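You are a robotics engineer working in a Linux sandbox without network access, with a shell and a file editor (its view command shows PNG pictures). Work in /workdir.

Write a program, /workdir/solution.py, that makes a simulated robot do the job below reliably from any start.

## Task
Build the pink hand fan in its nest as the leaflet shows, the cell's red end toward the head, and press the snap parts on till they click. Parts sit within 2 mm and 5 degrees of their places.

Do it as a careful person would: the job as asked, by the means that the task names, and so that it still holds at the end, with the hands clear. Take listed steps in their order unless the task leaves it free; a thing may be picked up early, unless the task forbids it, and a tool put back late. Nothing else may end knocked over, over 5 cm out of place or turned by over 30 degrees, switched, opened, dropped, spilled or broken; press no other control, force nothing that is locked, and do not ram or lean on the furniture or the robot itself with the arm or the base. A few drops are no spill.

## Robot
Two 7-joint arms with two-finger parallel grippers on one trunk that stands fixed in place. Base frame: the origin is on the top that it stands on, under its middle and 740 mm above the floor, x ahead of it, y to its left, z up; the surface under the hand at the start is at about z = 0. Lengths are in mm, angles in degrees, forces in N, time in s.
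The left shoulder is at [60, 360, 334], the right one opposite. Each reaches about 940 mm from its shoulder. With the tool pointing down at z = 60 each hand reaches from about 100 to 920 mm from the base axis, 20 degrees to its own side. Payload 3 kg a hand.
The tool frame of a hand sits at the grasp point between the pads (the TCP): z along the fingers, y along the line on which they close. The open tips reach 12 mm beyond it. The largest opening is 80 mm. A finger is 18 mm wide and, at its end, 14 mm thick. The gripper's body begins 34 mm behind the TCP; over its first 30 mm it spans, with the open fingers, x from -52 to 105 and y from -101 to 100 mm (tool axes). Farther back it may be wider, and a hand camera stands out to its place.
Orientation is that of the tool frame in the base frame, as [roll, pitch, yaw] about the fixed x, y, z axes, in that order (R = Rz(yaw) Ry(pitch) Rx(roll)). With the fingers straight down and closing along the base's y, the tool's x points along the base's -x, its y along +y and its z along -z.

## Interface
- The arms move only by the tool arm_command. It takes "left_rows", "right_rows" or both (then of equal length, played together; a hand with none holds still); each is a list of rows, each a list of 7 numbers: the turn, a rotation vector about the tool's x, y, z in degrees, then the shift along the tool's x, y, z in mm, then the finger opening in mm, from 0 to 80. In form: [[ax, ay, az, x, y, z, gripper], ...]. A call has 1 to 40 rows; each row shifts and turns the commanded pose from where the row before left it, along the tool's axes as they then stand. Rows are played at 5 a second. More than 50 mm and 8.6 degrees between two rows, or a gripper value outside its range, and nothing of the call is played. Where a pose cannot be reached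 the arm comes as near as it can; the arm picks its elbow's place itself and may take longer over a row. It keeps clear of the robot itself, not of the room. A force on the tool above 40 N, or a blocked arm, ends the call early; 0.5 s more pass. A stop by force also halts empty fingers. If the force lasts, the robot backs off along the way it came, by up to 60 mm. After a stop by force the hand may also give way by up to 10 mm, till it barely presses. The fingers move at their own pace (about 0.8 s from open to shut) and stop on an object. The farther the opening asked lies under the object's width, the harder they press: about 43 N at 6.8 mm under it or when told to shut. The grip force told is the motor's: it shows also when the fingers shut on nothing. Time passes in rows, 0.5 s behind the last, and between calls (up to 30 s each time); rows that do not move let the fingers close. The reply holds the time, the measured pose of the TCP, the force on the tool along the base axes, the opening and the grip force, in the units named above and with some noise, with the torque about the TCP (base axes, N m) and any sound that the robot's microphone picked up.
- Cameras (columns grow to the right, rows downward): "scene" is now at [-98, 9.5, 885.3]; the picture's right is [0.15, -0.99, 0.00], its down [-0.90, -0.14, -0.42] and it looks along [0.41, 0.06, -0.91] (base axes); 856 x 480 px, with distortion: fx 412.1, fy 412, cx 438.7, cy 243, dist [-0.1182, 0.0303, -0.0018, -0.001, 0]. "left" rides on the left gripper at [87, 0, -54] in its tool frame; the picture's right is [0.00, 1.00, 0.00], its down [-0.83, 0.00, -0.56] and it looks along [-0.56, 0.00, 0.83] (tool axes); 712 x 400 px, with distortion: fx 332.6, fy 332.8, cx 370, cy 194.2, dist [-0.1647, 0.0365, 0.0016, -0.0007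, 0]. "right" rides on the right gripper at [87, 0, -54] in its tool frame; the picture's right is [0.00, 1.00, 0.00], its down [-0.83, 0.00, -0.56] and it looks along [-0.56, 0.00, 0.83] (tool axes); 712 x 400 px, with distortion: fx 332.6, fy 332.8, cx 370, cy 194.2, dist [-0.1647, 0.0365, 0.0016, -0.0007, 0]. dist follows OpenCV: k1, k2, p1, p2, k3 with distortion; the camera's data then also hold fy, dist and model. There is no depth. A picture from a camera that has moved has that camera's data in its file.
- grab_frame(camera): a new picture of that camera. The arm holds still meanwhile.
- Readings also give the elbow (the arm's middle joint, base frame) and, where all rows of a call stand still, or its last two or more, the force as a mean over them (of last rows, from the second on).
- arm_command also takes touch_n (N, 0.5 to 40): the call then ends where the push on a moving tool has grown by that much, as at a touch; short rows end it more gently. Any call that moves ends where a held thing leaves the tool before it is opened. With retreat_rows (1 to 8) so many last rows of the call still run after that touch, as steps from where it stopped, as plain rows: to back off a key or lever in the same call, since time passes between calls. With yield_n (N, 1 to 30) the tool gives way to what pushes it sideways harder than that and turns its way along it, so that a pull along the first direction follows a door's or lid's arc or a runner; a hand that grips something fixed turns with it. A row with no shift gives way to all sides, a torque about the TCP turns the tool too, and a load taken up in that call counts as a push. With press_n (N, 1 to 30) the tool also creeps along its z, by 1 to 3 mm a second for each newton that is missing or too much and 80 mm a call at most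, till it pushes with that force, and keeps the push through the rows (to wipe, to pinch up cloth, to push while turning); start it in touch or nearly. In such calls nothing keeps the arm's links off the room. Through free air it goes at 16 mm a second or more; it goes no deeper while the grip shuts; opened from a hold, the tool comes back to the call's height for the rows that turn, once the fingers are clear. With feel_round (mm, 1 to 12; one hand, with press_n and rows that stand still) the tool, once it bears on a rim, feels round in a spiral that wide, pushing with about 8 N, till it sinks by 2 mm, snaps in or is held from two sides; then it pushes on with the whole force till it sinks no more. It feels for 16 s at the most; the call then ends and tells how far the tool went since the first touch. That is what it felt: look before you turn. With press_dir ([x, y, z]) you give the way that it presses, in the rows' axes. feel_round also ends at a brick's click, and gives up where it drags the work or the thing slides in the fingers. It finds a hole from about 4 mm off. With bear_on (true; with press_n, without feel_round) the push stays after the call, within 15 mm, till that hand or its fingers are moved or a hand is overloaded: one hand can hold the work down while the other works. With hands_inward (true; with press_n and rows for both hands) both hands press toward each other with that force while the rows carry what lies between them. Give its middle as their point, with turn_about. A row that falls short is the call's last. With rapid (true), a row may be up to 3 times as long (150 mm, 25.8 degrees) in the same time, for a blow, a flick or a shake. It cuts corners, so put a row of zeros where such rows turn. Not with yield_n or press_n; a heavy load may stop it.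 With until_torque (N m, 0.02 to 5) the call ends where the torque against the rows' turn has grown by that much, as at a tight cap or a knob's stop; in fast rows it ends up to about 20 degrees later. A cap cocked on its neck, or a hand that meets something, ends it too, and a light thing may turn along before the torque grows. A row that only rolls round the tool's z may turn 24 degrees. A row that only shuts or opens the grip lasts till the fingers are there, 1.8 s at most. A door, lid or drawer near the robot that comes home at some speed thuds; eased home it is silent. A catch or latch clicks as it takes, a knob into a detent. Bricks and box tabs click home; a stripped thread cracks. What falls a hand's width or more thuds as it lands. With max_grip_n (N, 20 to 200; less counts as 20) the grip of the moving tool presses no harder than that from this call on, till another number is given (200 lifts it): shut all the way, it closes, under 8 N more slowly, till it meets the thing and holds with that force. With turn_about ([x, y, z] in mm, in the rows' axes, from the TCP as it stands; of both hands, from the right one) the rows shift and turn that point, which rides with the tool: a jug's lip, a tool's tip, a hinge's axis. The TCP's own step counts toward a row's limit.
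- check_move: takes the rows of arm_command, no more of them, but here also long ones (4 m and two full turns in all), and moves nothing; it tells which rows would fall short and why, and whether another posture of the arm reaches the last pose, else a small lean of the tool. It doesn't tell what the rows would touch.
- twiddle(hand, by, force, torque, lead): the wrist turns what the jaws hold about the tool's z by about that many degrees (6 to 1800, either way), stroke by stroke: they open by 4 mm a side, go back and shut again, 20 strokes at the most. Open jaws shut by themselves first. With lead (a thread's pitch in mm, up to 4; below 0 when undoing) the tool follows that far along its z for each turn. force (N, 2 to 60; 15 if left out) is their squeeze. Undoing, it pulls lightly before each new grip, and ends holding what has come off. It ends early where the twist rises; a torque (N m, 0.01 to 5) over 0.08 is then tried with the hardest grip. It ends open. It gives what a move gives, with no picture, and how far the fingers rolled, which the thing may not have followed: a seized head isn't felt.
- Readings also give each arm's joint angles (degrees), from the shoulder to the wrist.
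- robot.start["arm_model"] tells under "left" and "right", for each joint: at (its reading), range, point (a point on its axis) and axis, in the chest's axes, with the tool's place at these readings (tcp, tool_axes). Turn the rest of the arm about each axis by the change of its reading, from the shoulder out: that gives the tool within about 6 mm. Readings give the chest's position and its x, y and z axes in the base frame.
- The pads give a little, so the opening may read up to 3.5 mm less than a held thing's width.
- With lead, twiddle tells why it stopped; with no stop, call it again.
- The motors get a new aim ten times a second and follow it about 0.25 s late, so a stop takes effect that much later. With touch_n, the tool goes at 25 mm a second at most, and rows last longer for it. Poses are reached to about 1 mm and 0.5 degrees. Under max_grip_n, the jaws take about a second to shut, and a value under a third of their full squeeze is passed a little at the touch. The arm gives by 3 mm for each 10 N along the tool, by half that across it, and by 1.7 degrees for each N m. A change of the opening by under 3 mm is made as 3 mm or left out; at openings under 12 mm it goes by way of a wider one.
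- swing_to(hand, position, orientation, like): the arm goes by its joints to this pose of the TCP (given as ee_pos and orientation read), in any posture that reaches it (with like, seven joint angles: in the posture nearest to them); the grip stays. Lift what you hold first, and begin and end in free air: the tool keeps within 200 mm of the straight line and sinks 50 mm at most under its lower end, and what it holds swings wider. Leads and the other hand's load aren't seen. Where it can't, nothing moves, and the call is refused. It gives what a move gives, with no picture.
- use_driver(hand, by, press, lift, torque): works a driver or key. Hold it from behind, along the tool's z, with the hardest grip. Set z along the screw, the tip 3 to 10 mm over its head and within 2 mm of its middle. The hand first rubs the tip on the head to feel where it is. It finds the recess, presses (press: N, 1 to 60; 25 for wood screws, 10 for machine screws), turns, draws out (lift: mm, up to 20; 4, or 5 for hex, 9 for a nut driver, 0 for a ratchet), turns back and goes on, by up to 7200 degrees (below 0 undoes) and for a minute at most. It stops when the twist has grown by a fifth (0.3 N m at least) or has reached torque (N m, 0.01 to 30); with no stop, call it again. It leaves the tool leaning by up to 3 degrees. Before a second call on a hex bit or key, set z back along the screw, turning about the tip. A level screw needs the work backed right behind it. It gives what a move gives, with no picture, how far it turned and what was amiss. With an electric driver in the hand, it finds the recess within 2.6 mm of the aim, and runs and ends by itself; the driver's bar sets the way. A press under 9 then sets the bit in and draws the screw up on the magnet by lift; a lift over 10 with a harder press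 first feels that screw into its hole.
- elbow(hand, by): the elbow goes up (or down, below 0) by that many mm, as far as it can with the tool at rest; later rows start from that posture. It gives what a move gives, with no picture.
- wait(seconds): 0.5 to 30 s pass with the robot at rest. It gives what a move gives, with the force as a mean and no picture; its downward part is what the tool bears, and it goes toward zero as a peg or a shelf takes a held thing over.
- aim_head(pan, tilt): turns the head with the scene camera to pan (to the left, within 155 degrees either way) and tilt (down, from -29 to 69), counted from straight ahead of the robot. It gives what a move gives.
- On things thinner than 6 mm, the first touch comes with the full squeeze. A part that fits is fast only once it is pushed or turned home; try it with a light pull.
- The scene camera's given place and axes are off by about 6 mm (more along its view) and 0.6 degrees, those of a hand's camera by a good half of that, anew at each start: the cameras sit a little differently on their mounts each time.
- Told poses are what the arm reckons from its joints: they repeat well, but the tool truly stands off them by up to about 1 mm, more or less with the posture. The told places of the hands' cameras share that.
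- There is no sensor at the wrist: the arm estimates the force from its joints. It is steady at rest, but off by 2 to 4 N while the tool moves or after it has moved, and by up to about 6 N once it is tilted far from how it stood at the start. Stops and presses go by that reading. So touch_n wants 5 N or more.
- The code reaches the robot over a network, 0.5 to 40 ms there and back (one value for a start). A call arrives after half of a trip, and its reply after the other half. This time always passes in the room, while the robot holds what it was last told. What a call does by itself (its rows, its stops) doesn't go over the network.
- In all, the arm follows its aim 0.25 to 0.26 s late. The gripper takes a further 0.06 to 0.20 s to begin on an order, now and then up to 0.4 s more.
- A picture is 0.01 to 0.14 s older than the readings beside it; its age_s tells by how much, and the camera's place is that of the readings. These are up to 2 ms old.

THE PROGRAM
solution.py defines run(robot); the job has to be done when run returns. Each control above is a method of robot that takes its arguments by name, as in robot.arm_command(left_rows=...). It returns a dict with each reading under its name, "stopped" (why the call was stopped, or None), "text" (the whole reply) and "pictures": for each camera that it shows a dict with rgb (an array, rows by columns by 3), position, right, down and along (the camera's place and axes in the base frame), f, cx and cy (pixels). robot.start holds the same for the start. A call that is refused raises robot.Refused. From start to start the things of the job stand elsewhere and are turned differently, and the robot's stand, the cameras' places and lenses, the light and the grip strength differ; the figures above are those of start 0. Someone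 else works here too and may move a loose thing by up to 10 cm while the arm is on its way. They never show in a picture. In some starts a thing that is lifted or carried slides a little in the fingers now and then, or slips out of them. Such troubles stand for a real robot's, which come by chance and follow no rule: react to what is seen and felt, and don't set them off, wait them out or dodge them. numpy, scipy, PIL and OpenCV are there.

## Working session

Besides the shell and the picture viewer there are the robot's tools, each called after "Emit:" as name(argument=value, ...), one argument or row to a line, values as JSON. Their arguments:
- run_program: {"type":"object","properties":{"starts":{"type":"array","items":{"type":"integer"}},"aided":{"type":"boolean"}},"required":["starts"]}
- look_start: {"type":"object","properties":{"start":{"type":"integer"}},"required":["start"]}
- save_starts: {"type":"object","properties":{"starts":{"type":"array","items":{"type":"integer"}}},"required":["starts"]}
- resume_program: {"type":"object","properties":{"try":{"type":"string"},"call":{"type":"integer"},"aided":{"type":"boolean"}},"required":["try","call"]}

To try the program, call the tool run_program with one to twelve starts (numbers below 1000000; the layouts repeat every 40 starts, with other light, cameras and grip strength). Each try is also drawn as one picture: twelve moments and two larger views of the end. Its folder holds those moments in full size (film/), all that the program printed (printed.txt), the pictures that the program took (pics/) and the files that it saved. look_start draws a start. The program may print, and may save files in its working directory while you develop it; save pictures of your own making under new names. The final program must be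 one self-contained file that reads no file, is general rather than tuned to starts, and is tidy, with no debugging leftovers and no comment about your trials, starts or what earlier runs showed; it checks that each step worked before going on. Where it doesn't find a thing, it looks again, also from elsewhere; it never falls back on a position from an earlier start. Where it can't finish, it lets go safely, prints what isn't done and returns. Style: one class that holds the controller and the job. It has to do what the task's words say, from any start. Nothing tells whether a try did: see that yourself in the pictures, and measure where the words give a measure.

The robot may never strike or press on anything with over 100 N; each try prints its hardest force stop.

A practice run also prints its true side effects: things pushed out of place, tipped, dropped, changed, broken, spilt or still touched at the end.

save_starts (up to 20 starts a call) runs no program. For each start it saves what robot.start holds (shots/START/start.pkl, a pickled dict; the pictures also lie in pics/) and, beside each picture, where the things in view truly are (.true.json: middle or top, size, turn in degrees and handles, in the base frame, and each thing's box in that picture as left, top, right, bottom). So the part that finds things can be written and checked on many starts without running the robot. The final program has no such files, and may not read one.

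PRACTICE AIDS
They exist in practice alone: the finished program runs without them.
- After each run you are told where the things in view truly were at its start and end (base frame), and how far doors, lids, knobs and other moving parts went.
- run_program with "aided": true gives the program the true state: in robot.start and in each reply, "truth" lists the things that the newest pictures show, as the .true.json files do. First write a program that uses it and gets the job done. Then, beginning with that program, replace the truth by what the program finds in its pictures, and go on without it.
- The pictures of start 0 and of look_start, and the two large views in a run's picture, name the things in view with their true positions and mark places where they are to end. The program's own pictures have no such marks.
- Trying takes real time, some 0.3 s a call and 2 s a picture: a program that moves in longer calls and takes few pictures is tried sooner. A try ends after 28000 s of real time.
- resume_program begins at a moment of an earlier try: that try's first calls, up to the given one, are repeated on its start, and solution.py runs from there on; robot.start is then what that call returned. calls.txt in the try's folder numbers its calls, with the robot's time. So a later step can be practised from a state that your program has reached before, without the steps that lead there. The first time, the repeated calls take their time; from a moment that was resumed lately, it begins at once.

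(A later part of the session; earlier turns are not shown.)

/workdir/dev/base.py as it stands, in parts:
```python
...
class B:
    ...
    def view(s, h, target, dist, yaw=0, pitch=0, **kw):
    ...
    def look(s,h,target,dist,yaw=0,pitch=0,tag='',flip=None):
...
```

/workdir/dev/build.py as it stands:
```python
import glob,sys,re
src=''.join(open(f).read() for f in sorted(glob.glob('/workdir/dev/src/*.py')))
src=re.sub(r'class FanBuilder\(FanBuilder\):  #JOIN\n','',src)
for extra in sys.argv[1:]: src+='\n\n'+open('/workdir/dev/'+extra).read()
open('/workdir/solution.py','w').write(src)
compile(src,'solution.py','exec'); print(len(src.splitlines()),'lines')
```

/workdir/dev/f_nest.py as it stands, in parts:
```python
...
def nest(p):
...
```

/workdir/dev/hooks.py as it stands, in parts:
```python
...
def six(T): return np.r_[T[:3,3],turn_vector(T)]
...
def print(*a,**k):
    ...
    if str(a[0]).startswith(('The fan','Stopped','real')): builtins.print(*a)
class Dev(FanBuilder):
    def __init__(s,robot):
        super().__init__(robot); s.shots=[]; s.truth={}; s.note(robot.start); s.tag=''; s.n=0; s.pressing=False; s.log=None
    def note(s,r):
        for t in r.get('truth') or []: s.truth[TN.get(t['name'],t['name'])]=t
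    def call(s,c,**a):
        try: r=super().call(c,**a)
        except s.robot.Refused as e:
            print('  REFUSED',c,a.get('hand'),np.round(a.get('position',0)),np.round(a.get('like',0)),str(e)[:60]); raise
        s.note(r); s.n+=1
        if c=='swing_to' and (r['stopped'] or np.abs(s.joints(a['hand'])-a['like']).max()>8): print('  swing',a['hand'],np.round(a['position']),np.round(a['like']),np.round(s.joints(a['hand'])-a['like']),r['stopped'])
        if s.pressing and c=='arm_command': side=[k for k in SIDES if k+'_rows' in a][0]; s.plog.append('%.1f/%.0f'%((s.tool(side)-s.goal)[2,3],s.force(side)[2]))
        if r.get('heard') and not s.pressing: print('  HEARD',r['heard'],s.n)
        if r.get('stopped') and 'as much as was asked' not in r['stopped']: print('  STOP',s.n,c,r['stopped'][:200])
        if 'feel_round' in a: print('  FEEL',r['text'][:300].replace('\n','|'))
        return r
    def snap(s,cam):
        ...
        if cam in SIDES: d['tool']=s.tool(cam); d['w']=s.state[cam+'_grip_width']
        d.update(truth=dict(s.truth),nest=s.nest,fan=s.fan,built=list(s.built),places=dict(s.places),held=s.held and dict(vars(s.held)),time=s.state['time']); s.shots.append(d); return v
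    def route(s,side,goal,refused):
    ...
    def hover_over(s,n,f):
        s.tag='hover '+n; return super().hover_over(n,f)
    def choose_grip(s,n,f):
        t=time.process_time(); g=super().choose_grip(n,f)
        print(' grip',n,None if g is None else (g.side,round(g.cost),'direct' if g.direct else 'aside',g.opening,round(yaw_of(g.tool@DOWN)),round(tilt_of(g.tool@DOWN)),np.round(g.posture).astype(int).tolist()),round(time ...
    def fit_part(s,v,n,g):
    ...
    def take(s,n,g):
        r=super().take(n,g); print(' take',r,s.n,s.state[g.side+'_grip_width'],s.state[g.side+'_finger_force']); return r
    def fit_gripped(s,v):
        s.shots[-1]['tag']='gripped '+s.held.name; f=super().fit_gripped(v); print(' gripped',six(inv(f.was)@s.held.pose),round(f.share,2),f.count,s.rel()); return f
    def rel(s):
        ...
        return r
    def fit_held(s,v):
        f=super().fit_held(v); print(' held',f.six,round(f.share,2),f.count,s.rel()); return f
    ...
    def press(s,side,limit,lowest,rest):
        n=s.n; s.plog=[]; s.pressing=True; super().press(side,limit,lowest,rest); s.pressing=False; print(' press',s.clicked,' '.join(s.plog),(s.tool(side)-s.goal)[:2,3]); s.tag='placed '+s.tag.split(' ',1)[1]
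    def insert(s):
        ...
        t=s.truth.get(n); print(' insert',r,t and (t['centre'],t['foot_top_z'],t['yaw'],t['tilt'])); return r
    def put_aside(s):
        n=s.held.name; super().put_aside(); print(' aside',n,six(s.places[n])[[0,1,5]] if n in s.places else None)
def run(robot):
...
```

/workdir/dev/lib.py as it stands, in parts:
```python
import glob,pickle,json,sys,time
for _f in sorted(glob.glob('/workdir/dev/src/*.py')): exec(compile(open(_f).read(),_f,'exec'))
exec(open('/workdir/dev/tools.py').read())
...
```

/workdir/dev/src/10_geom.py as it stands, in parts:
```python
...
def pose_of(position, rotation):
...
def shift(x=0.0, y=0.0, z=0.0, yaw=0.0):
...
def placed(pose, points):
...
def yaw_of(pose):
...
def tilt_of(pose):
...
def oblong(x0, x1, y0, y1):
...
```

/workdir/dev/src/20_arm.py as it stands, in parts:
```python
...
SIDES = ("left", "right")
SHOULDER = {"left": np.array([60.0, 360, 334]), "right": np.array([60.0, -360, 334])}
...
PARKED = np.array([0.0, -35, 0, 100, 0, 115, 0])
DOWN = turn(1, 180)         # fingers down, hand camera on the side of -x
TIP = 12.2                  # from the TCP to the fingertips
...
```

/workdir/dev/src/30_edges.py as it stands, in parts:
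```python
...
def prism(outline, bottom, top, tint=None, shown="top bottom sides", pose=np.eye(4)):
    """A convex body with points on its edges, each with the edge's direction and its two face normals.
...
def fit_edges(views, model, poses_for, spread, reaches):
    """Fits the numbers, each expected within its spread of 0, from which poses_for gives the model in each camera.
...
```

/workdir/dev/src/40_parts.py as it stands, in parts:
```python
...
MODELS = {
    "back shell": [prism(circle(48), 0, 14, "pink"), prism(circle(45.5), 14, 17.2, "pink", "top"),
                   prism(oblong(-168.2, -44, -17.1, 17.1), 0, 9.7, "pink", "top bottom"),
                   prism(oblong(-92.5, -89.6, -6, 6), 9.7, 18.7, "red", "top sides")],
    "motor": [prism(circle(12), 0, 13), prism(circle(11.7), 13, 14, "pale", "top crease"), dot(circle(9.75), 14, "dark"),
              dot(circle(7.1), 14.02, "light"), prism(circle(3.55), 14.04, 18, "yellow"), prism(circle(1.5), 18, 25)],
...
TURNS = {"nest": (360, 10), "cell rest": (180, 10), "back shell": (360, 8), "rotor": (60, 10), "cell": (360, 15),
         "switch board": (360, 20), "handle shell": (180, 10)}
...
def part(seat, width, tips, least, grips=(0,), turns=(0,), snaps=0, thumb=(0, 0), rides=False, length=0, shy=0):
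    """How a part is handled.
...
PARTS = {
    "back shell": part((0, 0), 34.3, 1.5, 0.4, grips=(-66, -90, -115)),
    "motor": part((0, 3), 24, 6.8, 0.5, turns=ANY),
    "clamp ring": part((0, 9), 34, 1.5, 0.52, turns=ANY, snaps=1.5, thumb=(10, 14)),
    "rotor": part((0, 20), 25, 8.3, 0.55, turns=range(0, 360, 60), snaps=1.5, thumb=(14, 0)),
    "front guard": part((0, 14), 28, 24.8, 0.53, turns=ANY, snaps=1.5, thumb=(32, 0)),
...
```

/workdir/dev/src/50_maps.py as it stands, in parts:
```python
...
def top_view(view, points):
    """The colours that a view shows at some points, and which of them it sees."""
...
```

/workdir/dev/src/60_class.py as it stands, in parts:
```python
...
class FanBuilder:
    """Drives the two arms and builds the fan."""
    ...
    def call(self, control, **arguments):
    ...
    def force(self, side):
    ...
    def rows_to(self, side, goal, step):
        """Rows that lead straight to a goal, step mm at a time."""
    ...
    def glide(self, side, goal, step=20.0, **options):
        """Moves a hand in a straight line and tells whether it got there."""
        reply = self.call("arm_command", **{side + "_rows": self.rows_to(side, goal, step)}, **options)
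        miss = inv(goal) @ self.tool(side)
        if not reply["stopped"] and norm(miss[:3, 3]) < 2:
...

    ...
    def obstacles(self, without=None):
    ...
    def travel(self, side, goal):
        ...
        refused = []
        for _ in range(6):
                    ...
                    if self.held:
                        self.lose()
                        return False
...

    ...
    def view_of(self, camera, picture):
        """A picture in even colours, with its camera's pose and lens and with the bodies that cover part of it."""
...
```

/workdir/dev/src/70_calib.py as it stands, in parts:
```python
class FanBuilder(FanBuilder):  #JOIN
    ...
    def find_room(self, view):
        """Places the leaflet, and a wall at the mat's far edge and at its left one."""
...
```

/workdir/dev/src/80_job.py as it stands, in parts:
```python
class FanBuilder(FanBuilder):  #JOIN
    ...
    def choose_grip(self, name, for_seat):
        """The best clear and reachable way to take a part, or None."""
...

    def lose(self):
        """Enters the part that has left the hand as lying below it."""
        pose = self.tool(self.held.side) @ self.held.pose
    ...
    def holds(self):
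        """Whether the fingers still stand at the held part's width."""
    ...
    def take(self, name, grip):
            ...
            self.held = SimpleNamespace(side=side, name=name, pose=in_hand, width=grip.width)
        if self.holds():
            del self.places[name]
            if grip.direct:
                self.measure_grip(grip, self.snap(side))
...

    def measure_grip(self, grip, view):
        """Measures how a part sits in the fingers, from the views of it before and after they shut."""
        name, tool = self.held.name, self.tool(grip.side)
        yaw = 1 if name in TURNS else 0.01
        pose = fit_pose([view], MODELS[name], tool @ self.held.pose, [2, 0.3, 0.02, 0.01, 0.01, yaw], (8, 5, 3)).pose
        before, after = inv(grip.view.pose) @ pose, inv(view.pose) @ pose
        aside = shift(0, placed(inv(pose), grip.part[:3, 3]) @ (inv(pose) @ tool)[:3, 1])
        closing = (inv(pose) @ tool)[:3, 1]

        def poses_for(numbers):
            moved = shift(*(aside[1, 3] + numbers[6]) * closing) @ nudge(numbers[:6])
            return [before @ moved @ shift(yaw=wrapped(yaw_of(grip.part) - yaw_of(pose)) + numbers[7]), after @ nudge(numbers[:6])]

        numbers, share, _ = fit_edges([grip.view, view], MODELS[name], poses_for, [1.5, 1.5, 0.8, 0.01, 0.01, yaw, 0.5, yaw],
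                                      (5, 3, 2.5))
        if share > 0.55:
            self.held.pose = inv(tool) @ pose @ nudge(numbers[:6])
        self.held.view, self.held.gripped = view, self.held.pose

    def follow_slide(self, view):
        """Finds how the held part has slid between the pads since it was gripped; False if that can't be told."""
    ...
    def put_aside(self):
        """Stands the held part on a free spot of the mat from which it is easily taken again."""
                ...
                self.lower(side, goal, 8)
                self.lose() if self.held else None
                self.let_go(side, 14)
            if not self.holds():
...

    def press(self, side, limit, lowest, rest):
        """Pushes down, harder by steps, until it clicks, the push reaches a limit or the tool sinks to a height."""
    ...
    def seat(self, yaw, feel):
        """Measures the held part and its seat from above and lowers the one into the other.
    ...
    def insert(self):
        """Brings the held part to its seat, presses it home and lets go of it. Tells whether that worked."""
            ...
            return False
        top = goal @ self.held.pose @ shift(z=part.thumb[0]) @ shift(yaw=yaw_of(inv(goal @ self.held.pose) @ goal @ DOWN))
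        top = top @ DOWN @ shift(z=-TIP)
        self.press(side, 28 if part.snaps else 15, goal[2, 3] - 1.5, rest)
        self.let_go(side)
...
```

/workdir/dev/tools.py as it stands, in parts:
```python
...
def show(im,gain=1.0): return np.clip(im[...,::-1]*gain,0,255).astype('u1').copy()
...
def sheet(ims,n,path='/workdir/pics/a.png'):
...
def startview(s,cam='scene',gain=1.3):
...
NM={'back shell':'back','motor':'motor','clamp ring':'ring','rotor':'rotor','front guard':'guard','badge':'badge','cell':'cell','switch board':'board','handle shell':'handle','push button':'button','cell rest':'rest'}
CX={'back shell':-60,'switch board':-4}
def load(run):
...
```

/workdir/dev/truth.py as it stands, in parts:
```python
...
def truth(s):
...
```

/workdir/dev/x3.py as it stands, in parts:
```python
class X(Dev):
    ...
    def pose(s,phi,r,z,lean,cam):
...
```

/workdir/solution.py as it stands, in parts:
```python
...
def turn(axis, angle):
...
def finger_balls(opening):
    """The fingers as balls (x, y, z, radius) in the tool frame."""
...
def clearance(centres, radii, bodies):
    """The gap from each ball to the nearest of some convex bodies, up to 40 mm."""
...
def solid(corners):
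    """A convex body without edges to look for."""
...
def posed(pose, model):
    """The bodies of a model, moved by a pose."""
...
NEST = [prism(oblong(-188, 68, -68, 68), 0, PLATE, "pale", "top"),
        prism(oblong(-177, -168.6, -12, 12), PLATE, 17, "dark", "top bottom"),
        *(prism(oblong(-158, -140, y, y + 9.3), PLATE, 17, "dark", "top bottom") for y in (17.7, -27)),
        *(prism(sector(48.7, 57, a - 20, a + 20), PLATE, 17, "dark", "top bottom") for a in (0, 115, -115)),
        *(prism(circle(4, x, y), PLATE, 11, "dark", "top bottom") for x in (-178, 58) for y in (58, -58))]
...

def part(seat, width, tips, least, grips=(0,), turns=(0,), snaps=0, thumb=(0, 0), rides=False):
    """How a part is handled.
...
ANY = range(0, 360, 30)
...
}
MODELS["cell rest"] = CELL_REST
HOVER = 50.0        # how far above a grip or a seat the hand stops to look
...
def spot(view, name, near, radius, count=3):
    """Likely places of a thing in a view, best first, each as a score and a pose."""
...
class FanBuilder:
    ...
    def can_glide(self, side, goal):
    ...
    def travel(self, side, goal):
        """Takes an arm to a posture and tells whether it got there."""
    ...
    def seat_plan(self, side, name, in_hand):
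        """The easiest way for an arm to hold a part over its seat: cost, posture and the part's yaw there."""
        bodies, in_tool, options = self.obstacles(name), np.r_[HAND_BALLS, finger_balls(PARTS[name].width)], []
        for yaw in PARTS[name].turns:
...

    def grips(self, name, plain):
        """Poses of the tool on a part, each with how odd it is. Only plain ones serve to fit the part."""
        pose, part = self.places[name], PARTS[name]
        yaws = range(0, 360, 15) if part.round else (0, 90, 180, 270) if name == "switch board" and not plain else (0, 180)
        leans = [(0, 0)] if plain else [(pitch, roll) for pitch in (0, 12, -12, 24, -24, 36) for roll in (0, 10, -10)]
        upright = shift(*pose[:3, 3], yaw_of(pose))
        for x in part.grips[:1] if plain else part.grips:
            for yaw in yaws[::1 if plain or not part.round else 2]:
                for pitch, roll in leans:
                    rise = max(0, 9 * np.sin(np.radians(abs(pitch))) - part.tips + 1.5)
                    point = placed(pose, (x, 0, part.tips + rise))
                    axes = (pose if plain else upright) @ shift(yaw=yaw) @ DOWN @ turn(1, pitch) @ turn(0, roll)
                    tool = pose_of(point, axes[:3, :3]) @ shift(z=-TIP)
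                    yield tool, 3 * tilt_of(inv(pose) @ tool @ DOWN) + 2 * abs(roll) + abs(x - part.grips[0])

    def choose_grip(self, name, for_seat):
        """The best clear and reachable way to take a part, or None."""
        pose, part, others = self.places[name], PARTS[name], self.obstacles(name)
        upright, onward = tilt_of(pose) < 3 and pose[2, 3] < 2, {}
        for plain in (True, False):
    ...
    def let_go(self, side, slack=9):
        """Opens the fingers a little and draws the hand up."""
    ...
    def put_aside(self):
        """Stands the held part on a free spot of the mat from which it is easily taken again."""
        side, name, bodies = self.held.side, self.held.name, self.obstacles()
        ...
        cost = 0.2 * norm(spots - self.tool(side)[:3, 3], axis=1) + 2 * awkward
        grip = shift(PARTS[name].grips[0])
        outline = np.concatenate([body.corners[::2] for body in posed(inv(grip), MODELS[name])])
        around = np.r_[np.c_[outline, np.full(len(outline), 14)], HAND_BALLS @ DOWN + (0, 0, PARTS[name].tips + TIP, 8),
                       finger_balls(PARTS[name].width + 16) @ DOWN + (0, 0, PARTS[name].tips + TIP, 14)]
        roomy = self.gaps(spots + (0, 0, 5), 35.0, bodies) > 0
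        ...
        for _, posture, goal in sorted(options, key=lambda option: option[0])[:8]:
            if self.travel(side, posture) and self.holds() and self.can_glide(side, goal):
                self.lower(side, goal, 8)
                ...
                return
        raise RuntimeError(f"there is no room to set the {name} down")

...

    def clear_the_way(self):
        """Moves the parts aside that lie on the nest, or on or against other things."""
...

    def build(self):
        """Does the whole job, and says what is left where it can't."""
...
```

```bash
cd /workdir && cat > dev/ed.py <<'E'
def sub(p,old,new,count=1):
    p='/workdir/dev/'+p; s=open(p).read(); assert old in s,(p,old[:60]); open(p,'w').write(s.replace(old,new,count))
def cut(p,a,b,new):
    p='/workdir/dev/'+p; s=open(p).read(); i=s.index(a); j=s.index(b,i) if b else len(s); open(p,'w').write(s[:i]+new+s[j:])
ARM,EDG,PAR,MAP,CLS,CAL,JOB,HK=('src/20_arm.py','src/30_edges.py','src/40_parts.py','src/50_maps.py','src/60_class.py','src/70_calib.py','src/80_job.py','hooks.py')
E
cd dev && python - <<'E'
from ed import *
sub(JOB,'''                self.lose() if self.held else None
''','''                if self.holds():
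                    self.note_loose()
''')
sub(JOB,'self.lose()','self.note_loose()',9); sub(CLS,'self.lose()','self.note_loose()',9)
sub(JOB,'''    def lose(self):
        """Enters the part that has left the hand as lying below it."""''','''    def note_loose(self):
        """Enters the part that leaves the hand as lying below it."""''')
cut(JOB,'    def measure_grip','    def follow_slide','''    def measure_grip(self, grip, view):
        """Measures how a part sits in the fingers, from the views of it before and after they shut."""
        held, tool = self.held, self.tool(grip.side)
        before, after, stood = inv(grip.view.pose) @ tool, inv(view.pose) @ tool, inv(tool) @ grip.part

        def poses_for(numbers):
            x, y, z, yaw, y_before, yaw_before = numbers
            return [before @ shift(x, y_before, z, yaw_before) @ stood, after @ shift(x, y, z, yaw) @ held.pose]

        turning = 0.6 if held.name in TURNS else 0.01
        numbers, share, _ = fit_edges([grip.view, view], MODELS[held.name], poses_for,
                                      [1.5, 0.3, 0.8, turning, 0.5, turning], (8, 5, 3, 2.5))
        if share > 0.55:
            held.pose = shift(*numbers[:4]) @ held.pose
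        held.view, held.gripped = view, held.pose

''')
cut(JOB,'        top = goal @ self.held.pose @ shift','        self.press(side, 28','''        top = pose_of(placed(goal @ self.held.pose, (0, 0, part.thumb[0] + TIP)), goal[:3, :3])
''')
sub(CLS,'''        reply = self.call("arm_command", **{side + "_rows": self.rows_to(side, goal, step)}, **options)
''','''        for _ in range(3):
            reply = self.call("arm_command", **{side + "_rows": self.rows_to(side, goal, step)}, **options)
            if options or "left the tool" not in str(reply["stopped"]):
                break
''')
cut(HK,'    def fit_gripped','    def rel','''    def measure_grip(s,g,v):
        s.shots[-1]['tag']='gripped '+s.held.name; was=s.held.pose; super().measure_grip(g,v); print(' gripped',six(s.held.pose@inv(was))[[0,1,2,5]],s.rel())
''')
cut(HK,'    def fit_held','    def press','''    def follow_slide(s,v):
        r=super().follow_slide(v); print(' slide',r,six(s.held.pose@inv(s.held.gripped))[[0,2,4]],np.round(FOLLOW[-4:],2),s.rel()); return r
    def fit_fan(s,v):
        p=super().fit_fan(v); print(' fan',six(inv(s.nest_for[v.camera])@p@inv(s.fan))[[0,1,2,5]],six(s.fan)[[0,1,5]]); return p
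    def lower(s,side,goal,*o):
        s.log=[]; h=super().lower(side,goal,*o); s.goal=goal; print(' lower',round(h,1),s.log[-3:],s.force(side),s.n); s.log=None; return h
''')
sub(HK,'class Dev','''FOLLOW=[]; follow0=follow
def follow(*a):
    r=follow0(*a); FOLLOW.append(r.max()); return r
class Dev''')
sub(HK,"held=s.held and dict(vars(s.held))","held=s.held and {k:v for k,v in vars(s.held).items() if k!='view'}")
sub(HK,"round(tilt_of(g.tool@DOWN)),np","round(tilt_of(g.tool@DOWN)),'off',round(norm((g.hover-g.tool)[:2,3])),np")
sub(HK,"; s.tag='placed '+s.tag.split(' ',1)[1]","")
sub(HK,"n=s.held.name; super().put_aside();","n=s.held.name; s.tag='aside '+n; super().put_aside();")
sub(HK,"print('  FEEL',r['text'][:300].replace('\\n','|'))","print('  FEEL',r['stopped'])")
E
cat > t_plan.py <<'E'
import sys; sys.path.insert(0,'/workdir/dev')
from lib import *
N=pickle.load(open('/workdir/dev/nests.pkl','rb'))
def mock(s):
    d=pickle.load(open(f'/workdir/shots/{s}/start.pkl','rb')); b=FanBuilder(SimpleNamespace(start=d)); T=truth(s)
    n,plate=N[s]; b.gains['scene']=200/plate; v=b.view_of('scene',d['pictures']['scene'])
    b.nest=shift(*n[:2,3],0,yaw_of(n)); b.find_room(v)
    for side in SIDES:
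        b.state[side+'_joint angles']=PARKED
        if norm((placed(b.nest,(-60,0,0))-SHOULDER[side])[:2])<780 or ALL: b.nest_for[side]=b.nest
    for k,t in T.items():
        if 'unfinished' in k: b.room=b.room+[prism(oblong(-73,73,-26,26),0,68,pose=shift(*t['centre'][:2],0,t['yaw']+90))]
    for k in NM:
        if NM[k] in T:
            t=T[NM[k]]; b.places[k]=shift(*t['centre'][:2],max(0,t['foot_top_z'][0]) if k in('cell','switch board') and t['foot_top_z'][0]>3 else 0,t['yaw']+90)@shift(-CX.get(k,0))
    return b
ALL=False
if __name__=='__main__':
  for s in map(int,sys.argv[1:]):
    b=mock(s); o=[]; t=time.time()
    for k in ['cell','switch board']:
        if k in b.places and b.places[k][2,3]>2:
            g=b.choose_grip(k,False); o.append(f'[{NM[k]} up:'+('NONE' if g is None else f'{g.side[0]}{g.cost:.0f}')+']'); del b.places[k]
    for k in PARTS:
        if k in b.places:
            g=b.choose_grip(k,True); del b.places[k]
            if g is None: o.append(NM[k]+':NONE')
            elif not g.direct or g.cost>250 or norm((g.hover-g.tool)[:2,3])>1: o.append(f'{NM[k]}:{g.side[0]}{"" if g.direct else "A"}{g.cost:.0f},t{tilt_of(g.tool@DOWN):.0f},o{norm((g.hover-g.tool)[:2,3]):.0f}'+(',ends' if g.width==65 else ''))
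        b.built.append(k)
    print(s,''.join(x[0] for x in b.nest_for),' '.join(o),round(time.time()-t),flush=True)
E
cd /workdir; (OMP_NUM_THREADS=1 python dev/t_plan.py $(seq 0 19) > /tmp/p1 2>&1 &  OMP_NUM_THREADS=1 python dev/t_plan.py $(seq 20 39) > /tmp/p2 2>&1; wait); cat /tmp/p1 /tmp/p2
```

```text
0 lr back:r161,t0,o13 badge:lA522,t22,o0 board:NONE handle:r296,t0,o0 9
1 l back:l336,t0,o0 badge:lA634,t12,o0 cell:lA515,t0,o0 board:lA650,t12,o0 handle:l300,t0,o0 button:l493,t0,o0 9
2 lr [cell up:r58] 5
3 lr [cell up:r111] motor:lA519,t16,o0 8
4 lr ring:lA541,t22,o0 cell:lA544,t16,o0 board:lA530,t0,o0 handle:rA579,t12,o0 10
5 lr back:l441,t0,o0 cell:rA474,t0,o0 handle:l342,t0,o0 button:lA528,t12,o0 11
6 lr button:lA598,t22,o14 7
7 lr [cell up:l66] badge:r252,t0,o0 board:l274,t0,o0 handle:rA603,t36,o0 button:NONE 7
8 lr [cell up:l215] 8
9 lr cell:lA648,t16,o1 handle:r277,t0,o0 9
10 lr rotor:lA531,t12,o0 badge:rA560,t12,o0 handle:rA557,t12,o0 11
11 lr [cell up:l119] 7
12 lr  6
13 lr [cell up:l70] [board up:r88] guard:lA568,t37,o0 21
14 lr [board up:r89] motor:lA493,t12,o0 9
15 lr [cell up:r58] rotor:lA513,t22,o0 8
16 lr ring:lA497,t12,o0 rotor:r253,t0,o0 11
17 lr [cell up:r60] badge:lA632,t22,o16 board:rA474,t0,o0 handle:l413,t0,o0 button:rA509,t22,o0 10
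18 lr cell:r336,t0,o0 7
19 lr [cell up:l68] board:rA566,t22,o0 6
20 lr motor:l234,t0,o15 board:lA517,t22,o0 handle:rA612,t22,o12 button:lA716,t22,o31 9
21 lr back:l445,t0,o0 ring:rA586,t12,o0 cell:lA658,t16,o0 board:NONE handle:l495,t0,o0 9
22 lr guard:r296,t0,o0 6
23 lr [board up:l101] cell:l276,t0,o0 handle:r397,t0,o10 6
24 lr ring:rA515,t12,o0 board:lA457,t0,o0 handle:l418,t0,o0 8
25 lr motor:lA612,t22,o19 cell:lA616,t0,o0,ends 7
26 lr handle:r102,t0,o1 8
27 l [cell up:l219] back:l311,t0,o0 ring:lA506,t12,o0 badge:l251,t0,o0 board:l468,t0,o0 button:l471,t0,o0 6
28 lr [board up:r86] cell:lA776,t37,o30 handle:rA500,t12,o0 8
29 lr [cell up:r63] [board up:l89] badge:lA486,t12,o0 7
30 lr  6
31 lr ring:lA496,t12,o0 11
32 lr ring:lA643,t22,o0 rotor:r270,t0,o0 guard:l274,t0,o0 badge:lA521,t10,o0 cell:l276,t0,o15 handle:r335,t0,o20 9
33 lr cell:NONE board:r261,t0,o0 8
34 lr [cell up:l153] motor:rA560,t22,o0 handle:r279,t0,o0 6
35 lr motor:rA620,t36,o0 guard:l257,t0,o0 9
36 lr motor:l495,t0,o39 rotor:r259,t0,o0 board:NONE 6
37 lr ring:lA702,t22,o23 board:rA488,t0,o0 handle:rA576,t22,o2 9
38 lr board:lA560,t10,o0 8
39 lr badge:lA568,t16,o0 board:l204,t0,o17 handle:rA528,t10,o0 10
```

```bash
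cd /workdir && cat > /tmp/a.py <<'E'
import sys; sys.path.insert(0,'/workdir/dev')
from t_plan import *
ims=[]
for s,k in ((0,'switch board'),(7,'push button'),(21,'switch board'),(33,'cell'),(36,'switch board'),(28,'cell')):
    b=mock(s); v=startview(s); c=b.places[k][:3,3]; print(s,k,c,round(yaw_of(b.places[k])),'nest',b.nest[:2,3].round(),'leaflet',b.leaflet[:2,3].round(),truth(s)[NM[k]]['foot_top_z'])
    g=np.indices((500,500)).transpose(1,2,0)*0.9; P=np.dstack([c[0]+225-g[...,0],c[1]+225-g[...,1],0*g[...,0]])
    col,seen=top_view(v,P); im=show(col,1.1); f=lambda p:(int((c[1]+225-p[1])/0.9),int((c[0]+225-p[0])/0.9))
    for body in b.obstacles():
        low=body.corners[:,:2]; h=cv2.convexHull(np.array([f(p) for p in low],np.int32)); cv2.polylines(im,[h],True,(0,255,255),1)
    ims.append(im)
sheet(ims,3)
E
python /tmp/a.py
```

```text
0 switch board [151.56  35.96   0.  ] 82 nest [352.  89.] leaflet [446.  55.] [0.0, 20.0]
7 push button [ 478. -175.    0.] 27 nest [411. -82.] leaflet [521. -70.] [0.0, 9.0]
21 switch board [277.32 404.03   0.  ] -132 nest [413. 339.] leaflet [515. 360.] [0.0, 34.0]
33 cell [ 210. -264.    0.] 85 nest [411. -70.] leaflet [533. -71.] [3.0, 25.0]
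36 switch board [201.93  19.73   0.  ] 43 nest [405. -15.] leaflet [513. -77.] [0.0, 20.0]
28 cell [ 109. -257.    0.] 0 nest [424.  34.] leaflet [548.  35.] [0.0, 18.0]
```

View /workdir/pics/a.png

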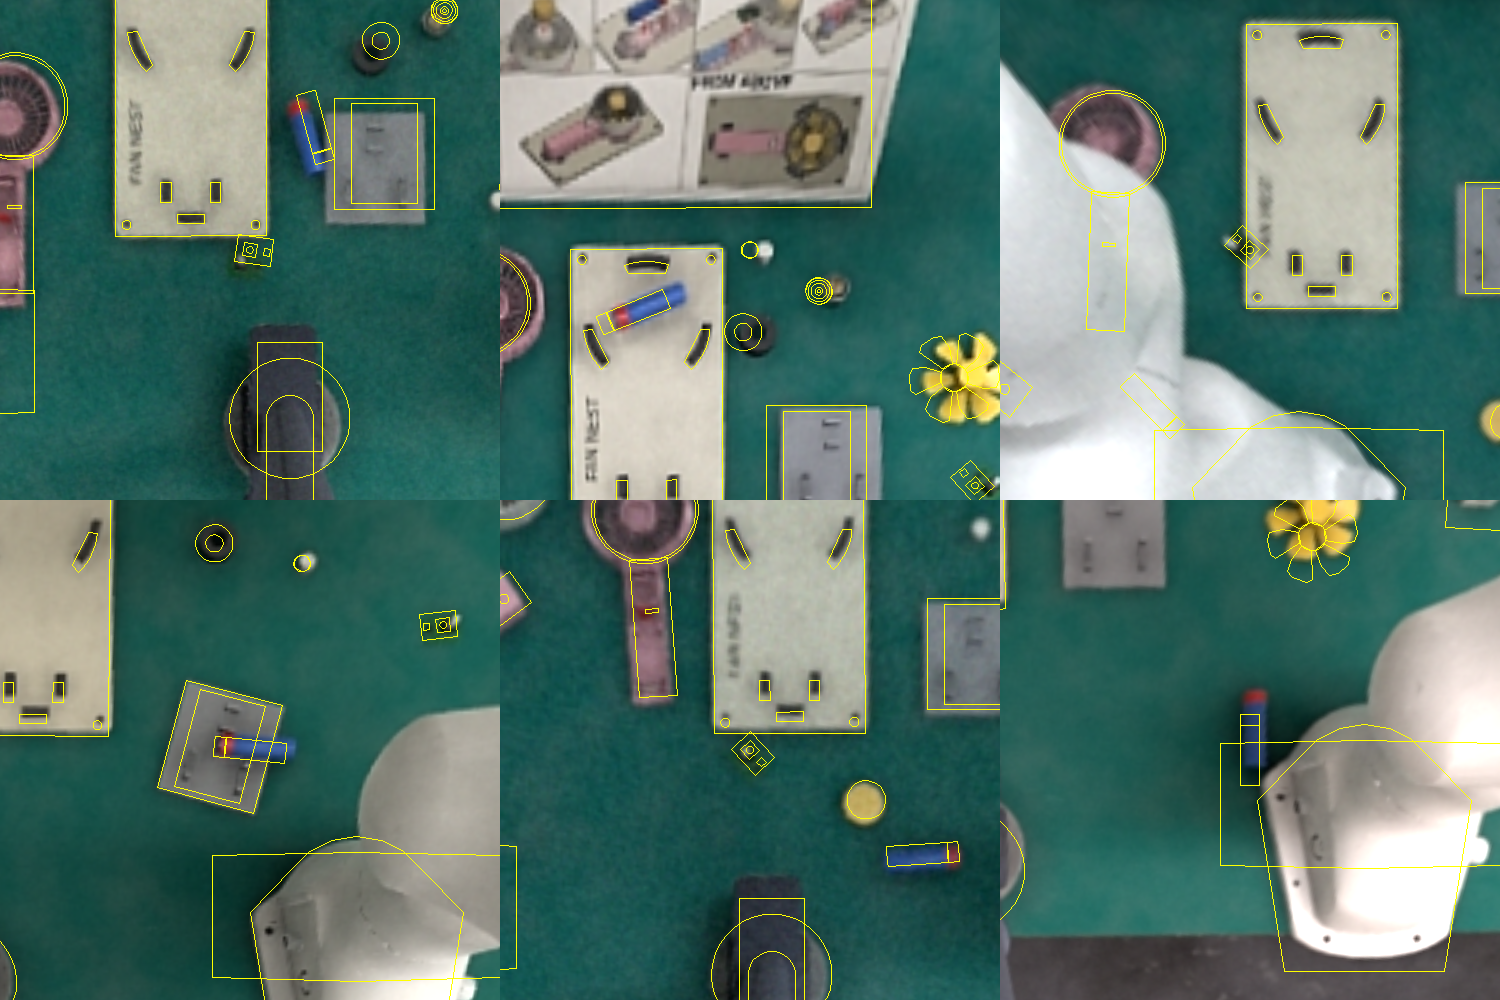

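```bash
cd /workdir/dev && python - <<'E'
from ed import *
cut(PAR,'def part(','MODELS["cell rest"]','''ANY, ACROSS, LENGTHWISE = range(0, 360, 20), (0, 180), (90, 270)


def hold(width, tips, x=0, yaws=ACROSS):
    """A way to hold a part: the width between the pads, the height of the fingertips and their place along it."""
    return SimpleNamespace(width=width, tips=tips, x=x, yaws=yaws)


def part(seat, least, holds, turns=(0,), snaps=0, thumb=(0, 0), rides=False, shy=0):
    """How a part is handled.

    seat: x and z of its place in the back shell. turns: the yaws at which it may go there.
    least: the lowest colour score worth a closer look. rides: whether it is apt to lie on other things.
    holds: the first one serves to fit it, the others only to get it out of a tight spot.
    snaps: how far it stands proud of its seat before it clicks in, if it does.
    thumb: height of its top and the opening of the fingers that press on it.
    shy: how far from the fan's head it keeps while it comes down past it.
    """
    return SimpleNamespace(seat=shift(seat[0], 0, seat[1]), least=least, holds=holds, turns=turns, round=len(turns) > 1,
                           snaps=snaps, thumb=thumb, rides=rides, shy=shy)


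# In the order of the leaflet.
PARTS = {
    "back shell": part((0, 0), 0.4, [hold(34.3, 1.5, x) for x in (-66, -90, -115)]),
    "motor": part((0, 3), 0.5, [hold(24, 6.8, yaws=ANY)], turns=ANY),
    "clamp ring": part((0, 9), 0.52, [hold(34, 1.5, yaws=ANY)], turns=ANY, snaps=1.5, thumb=(10, 14)),
    "rotor": part((0, 20), 0.55, [hold(25, 8.3, yaws=ANY)], turns=range(0, 360, 60), snaps=1.5, thumb=(14, 0)),
    "front guard": part((0, 14), 0.53, [hold(28, 24.8, yaws=ANY)], turns=ANY, snaps=1.5, thumb=(32, 0)),
    "badge": part((0, 38), 0.68, [hold(36, 2, yaws=ANY)], turns=ANY, snaps=1.5, thumb=(10, 0)),
    "cell": part((-125.5, 4.6), 0.42, [hold(18, 6.5), *(hold(18, 4, x) for x in (0, 16, -16)),
                                       *(hold(65, tips, yaws=LENGTHWISE) for tips in (4, 11.5))],
                 snaps=5.2, thumb=(18, 0), rides=True),
    "switch board": part((-68, 14), 0.3, [hold(12, 3), hold(12, 3, yaws=LENGTHWISE), hold(6, 11.5, yaws=ANY)], rides=True),
    "handle shell": part((-108.5, 10.2), 0.55, [hold(34, tips, x) for tips in (4, 11.5) for x in (0, 25, -25)],
                         snaps=1.5, thumb=(17, 0), shy=2.5),
    "push button": part((-68, 28), 0.5, [hold(15, 2, yaws=ANY)], turns=ACROSS, snaps=1.5, thumb=(9, 0)),
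}
''')
cut(JOB,'    def grips(','    def choose_grip','''    def grips(self, name, plain):
        """Poses of the tool on a part, each with the width held and how odd it is. Only plain ones serve to fit it."""
        pose, part = self.places[name], PARTS[name]
        main = part.holds[0]
        if plain:
            for yaw in main.yaws:
                yield pose @ shift(main.x, 0, main.tips, yaw) @ DOWN @ shift(z=-TIP), main.width, 0
            return
        for way in part.holds[name == "cell":]:
            leans = product((0, 12, -12, 22, -22, 36, -36), (0, 10, -10))
            for (pitch, roll), yaw, aside in product(leans, way.yaws, (0, 4, -4) if part.round else (0,)):
                if aside and roll:
                    continue
                point = placed(pose, (way.x, 0, max(way.tips, 9 * abs(np.sin(np.radians(pitch))) + 1.5)))
                tool = shift(*point, yaw_of(pose) + yaw) @ shift(aside) @ DOWN @ turn(1, pitch) @ turn(0, roll) @ shift(z=-TIP)
                odd = 3 * tilt_of(inv(pose) @ tool @ DOWN) + 2 * abs(roll) + abs(way.x - main.x) + 8 * abs(aside)
                yield tool, way.width, odd + 80 * (way.width != main.width) + 40 * (way.tips > main.tips)

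''')
sub(JOB,'finger_balls(PARTS[name].width)]','finger_balls(PARTS[name].holds[0].width)]')
sub(JOB,'''        grip = shift(PARTS[name].grips[0])
''','''        main = PARTS[name].holds[0]
        grip = shift(main.x)
''')
sub(JOB,'(0, 0, PARTS[name].tips + TIP, 8)','(0, 0, main.tips + TIP, 8)')
sub(JOB,'finger_balls(PARTS[name].width + 16) @ DOWN + (0, 0, PARTS[name].tips + TIP, 14)','finger_balls(main.width + 16) @ DOWN + (0, 0, main.tips + TIP, 14)')
cut(JOB,'    def clear_the_way','    def build(','''    def move_aside(self, name, only_if_askew=False):
        """Moves a part to a free spot of the mat and tells whether it now lies there."""
        for _ in range(5):
            grip = self.hover_over(name, False)
            if grip is None:
                return False
            if only_if_askew and tilt_of(grip.part) < 3 and grip.part[2, 3] < 2:
                return True
            if self.take(name, grip) and self.put_aside():
                return True
        return False

    def boxed_in(self, name):
        """Whether the fan, once it is built up to a part, will keep the hands from that part."""
        built, self.built = self.built, list(PARTS)[:list(PARTS).index(name)]
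        places, self.places = self.places, {name: self.places[name]}
        grip = self.choose_grip(name, False)
        self.built, self.places = built, places
        return grip is None or grip.cost > 250

    def clear_the_way(self):
        """Moves the parts aside that lie on the nest, on or against other things, or too near the fan to come."""
        for name, part in PARTS.items():
            if name not in self.places:
                continue
            corners = np.concatenate([body.corners for body in posed(self.places[name], MODELS[name])]) * (1, 1, 0)
            gap = clearance(corners, 0.0, [solid(placed(self.nest, NEST[0].corners - (0, 0, 5) * np.ones(3) * (1, 1, 1)))]).min()
            if gap < 39 and name != "back shell" and self.boxed_in(name):
                self.move_aside(name)
            elif part.rides or gap < -4:
                self.move_aside(name, only_if_askew=True)

    def install(self, name):
        """Takes a part and fits it, over again where something goes amiss."""
        moved = {name, "cell rest"}
        for _ in range(9):
            grip = self.hover_over(name, True)
            if grip is None:
                apart = {other: norm((pose - self.places.get(name, np.inf))[:2, 3]) for other, pose in self.places.items()}
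                neighbour = min(set(apart) - moved, key=apart.get, default=None)
                if neighbour is None or apart[neighbour] > 150:
                    raise RuntimeError(f"the {name} was not found or can't be reached")
                moved.add(neighbour)
                self.move_aside(neighbour)
            elif self.take(name, grip) and grip.direct and self.insert():
                return
            if self.holds():
                self.put_aside()
        raise RuntimeError(f"the {name} would not go into its place")

''')
sub(JOB,'''[solid(placed(self.nest, NEST[0].corners - (0, 0, 5) * np.ones(3) * (1, 1, 1)))]''','''posed(self.nest @ shift(z=-5), NEST[:1])''')
sub(JOB,'''        """Stands the held part on a free spot of the mat from which it is easily taken again."""''','''        """Stands the held part on a free spot from which it is easily taken again; False if it is lost on the way."""''')
cut(JOB,'''            if self.travel(side, posture) and self.holds() and self.can_glide''','''        raise RuntimeError(f"there is no room''','''            arrived = self.travel(side, posture)
            if not self.holds():
                return False
            if arrived and self.can_glide(side, goal):
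                self.lower(side, goal, 8)
                kept = self.holds()
                if kept:
                    self.note_loose()
                self.let_go(side, 14)
                return kept
''')
sub(HK,"super().put_aside(); print(' aside',n,six(s.places[n])[[0,1,5]] if n in s.places else None)","r=super().put_aside(); print(' aside',n,r,six(s.places[n])[[0,1,5]] if n in s.places else None); return r")
sub(HK,"    def put_aside(s):","    def move_aside(s,n,**k): print('--- move aside',n,k); return super().move_aside(n,**k)\n    def put_aside(s):")
E
cd /workdir; (OMP_NUM_THREADS=1 python dev/t_plan.py 0 7 21 20 > /tmp/p1 2>&1 &  OMP_NUM_THREADS=1 python dev/t_plan.py 33 36 28 37 > /tmp/p2 2>&1; wait); cat /tmp/p1 /tmp/p2; python dev/build.py hooks.py; python -m pyflakes solution.py 2>&1 | head
```

```text
0 lr back:r161,t0,o13 badge:lA522,t22,o0 board:rA626,t0,o0 handle:r296,t0,o0 10
7 lr [cell up:l66] badge:r253,t0,o0 board:l274,t0,o0 handle:rA603,t36,o0 button:NONE 9
21 lr back:l445,t0,o0 ring:rA586,t12,o0 cell:lA658,t16,o0 board:lA763,t24,o0 handle:l495,t0,o0 12
20 lr motor:l212,t0,o11 board:lA517,t22,o0 handle:rA612,t22,o12 button:lA716,t22,o31 12
33 lr cell:NONE board:r261,t0,o0 7
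36 lr motor:l491,t0,o36 rotor:r253,t0,o0 board:rA605,t0,o0 7
28 lr [board up:r86] cell:lA775,t37,o29 handle:rA500,t12,o0 7
37 lr ring:lA702,t22,o23 board:rA488,t0,o0 handle:rA576,t22,o2 11
1511 lines
python3.13: No module named pyflakes
```

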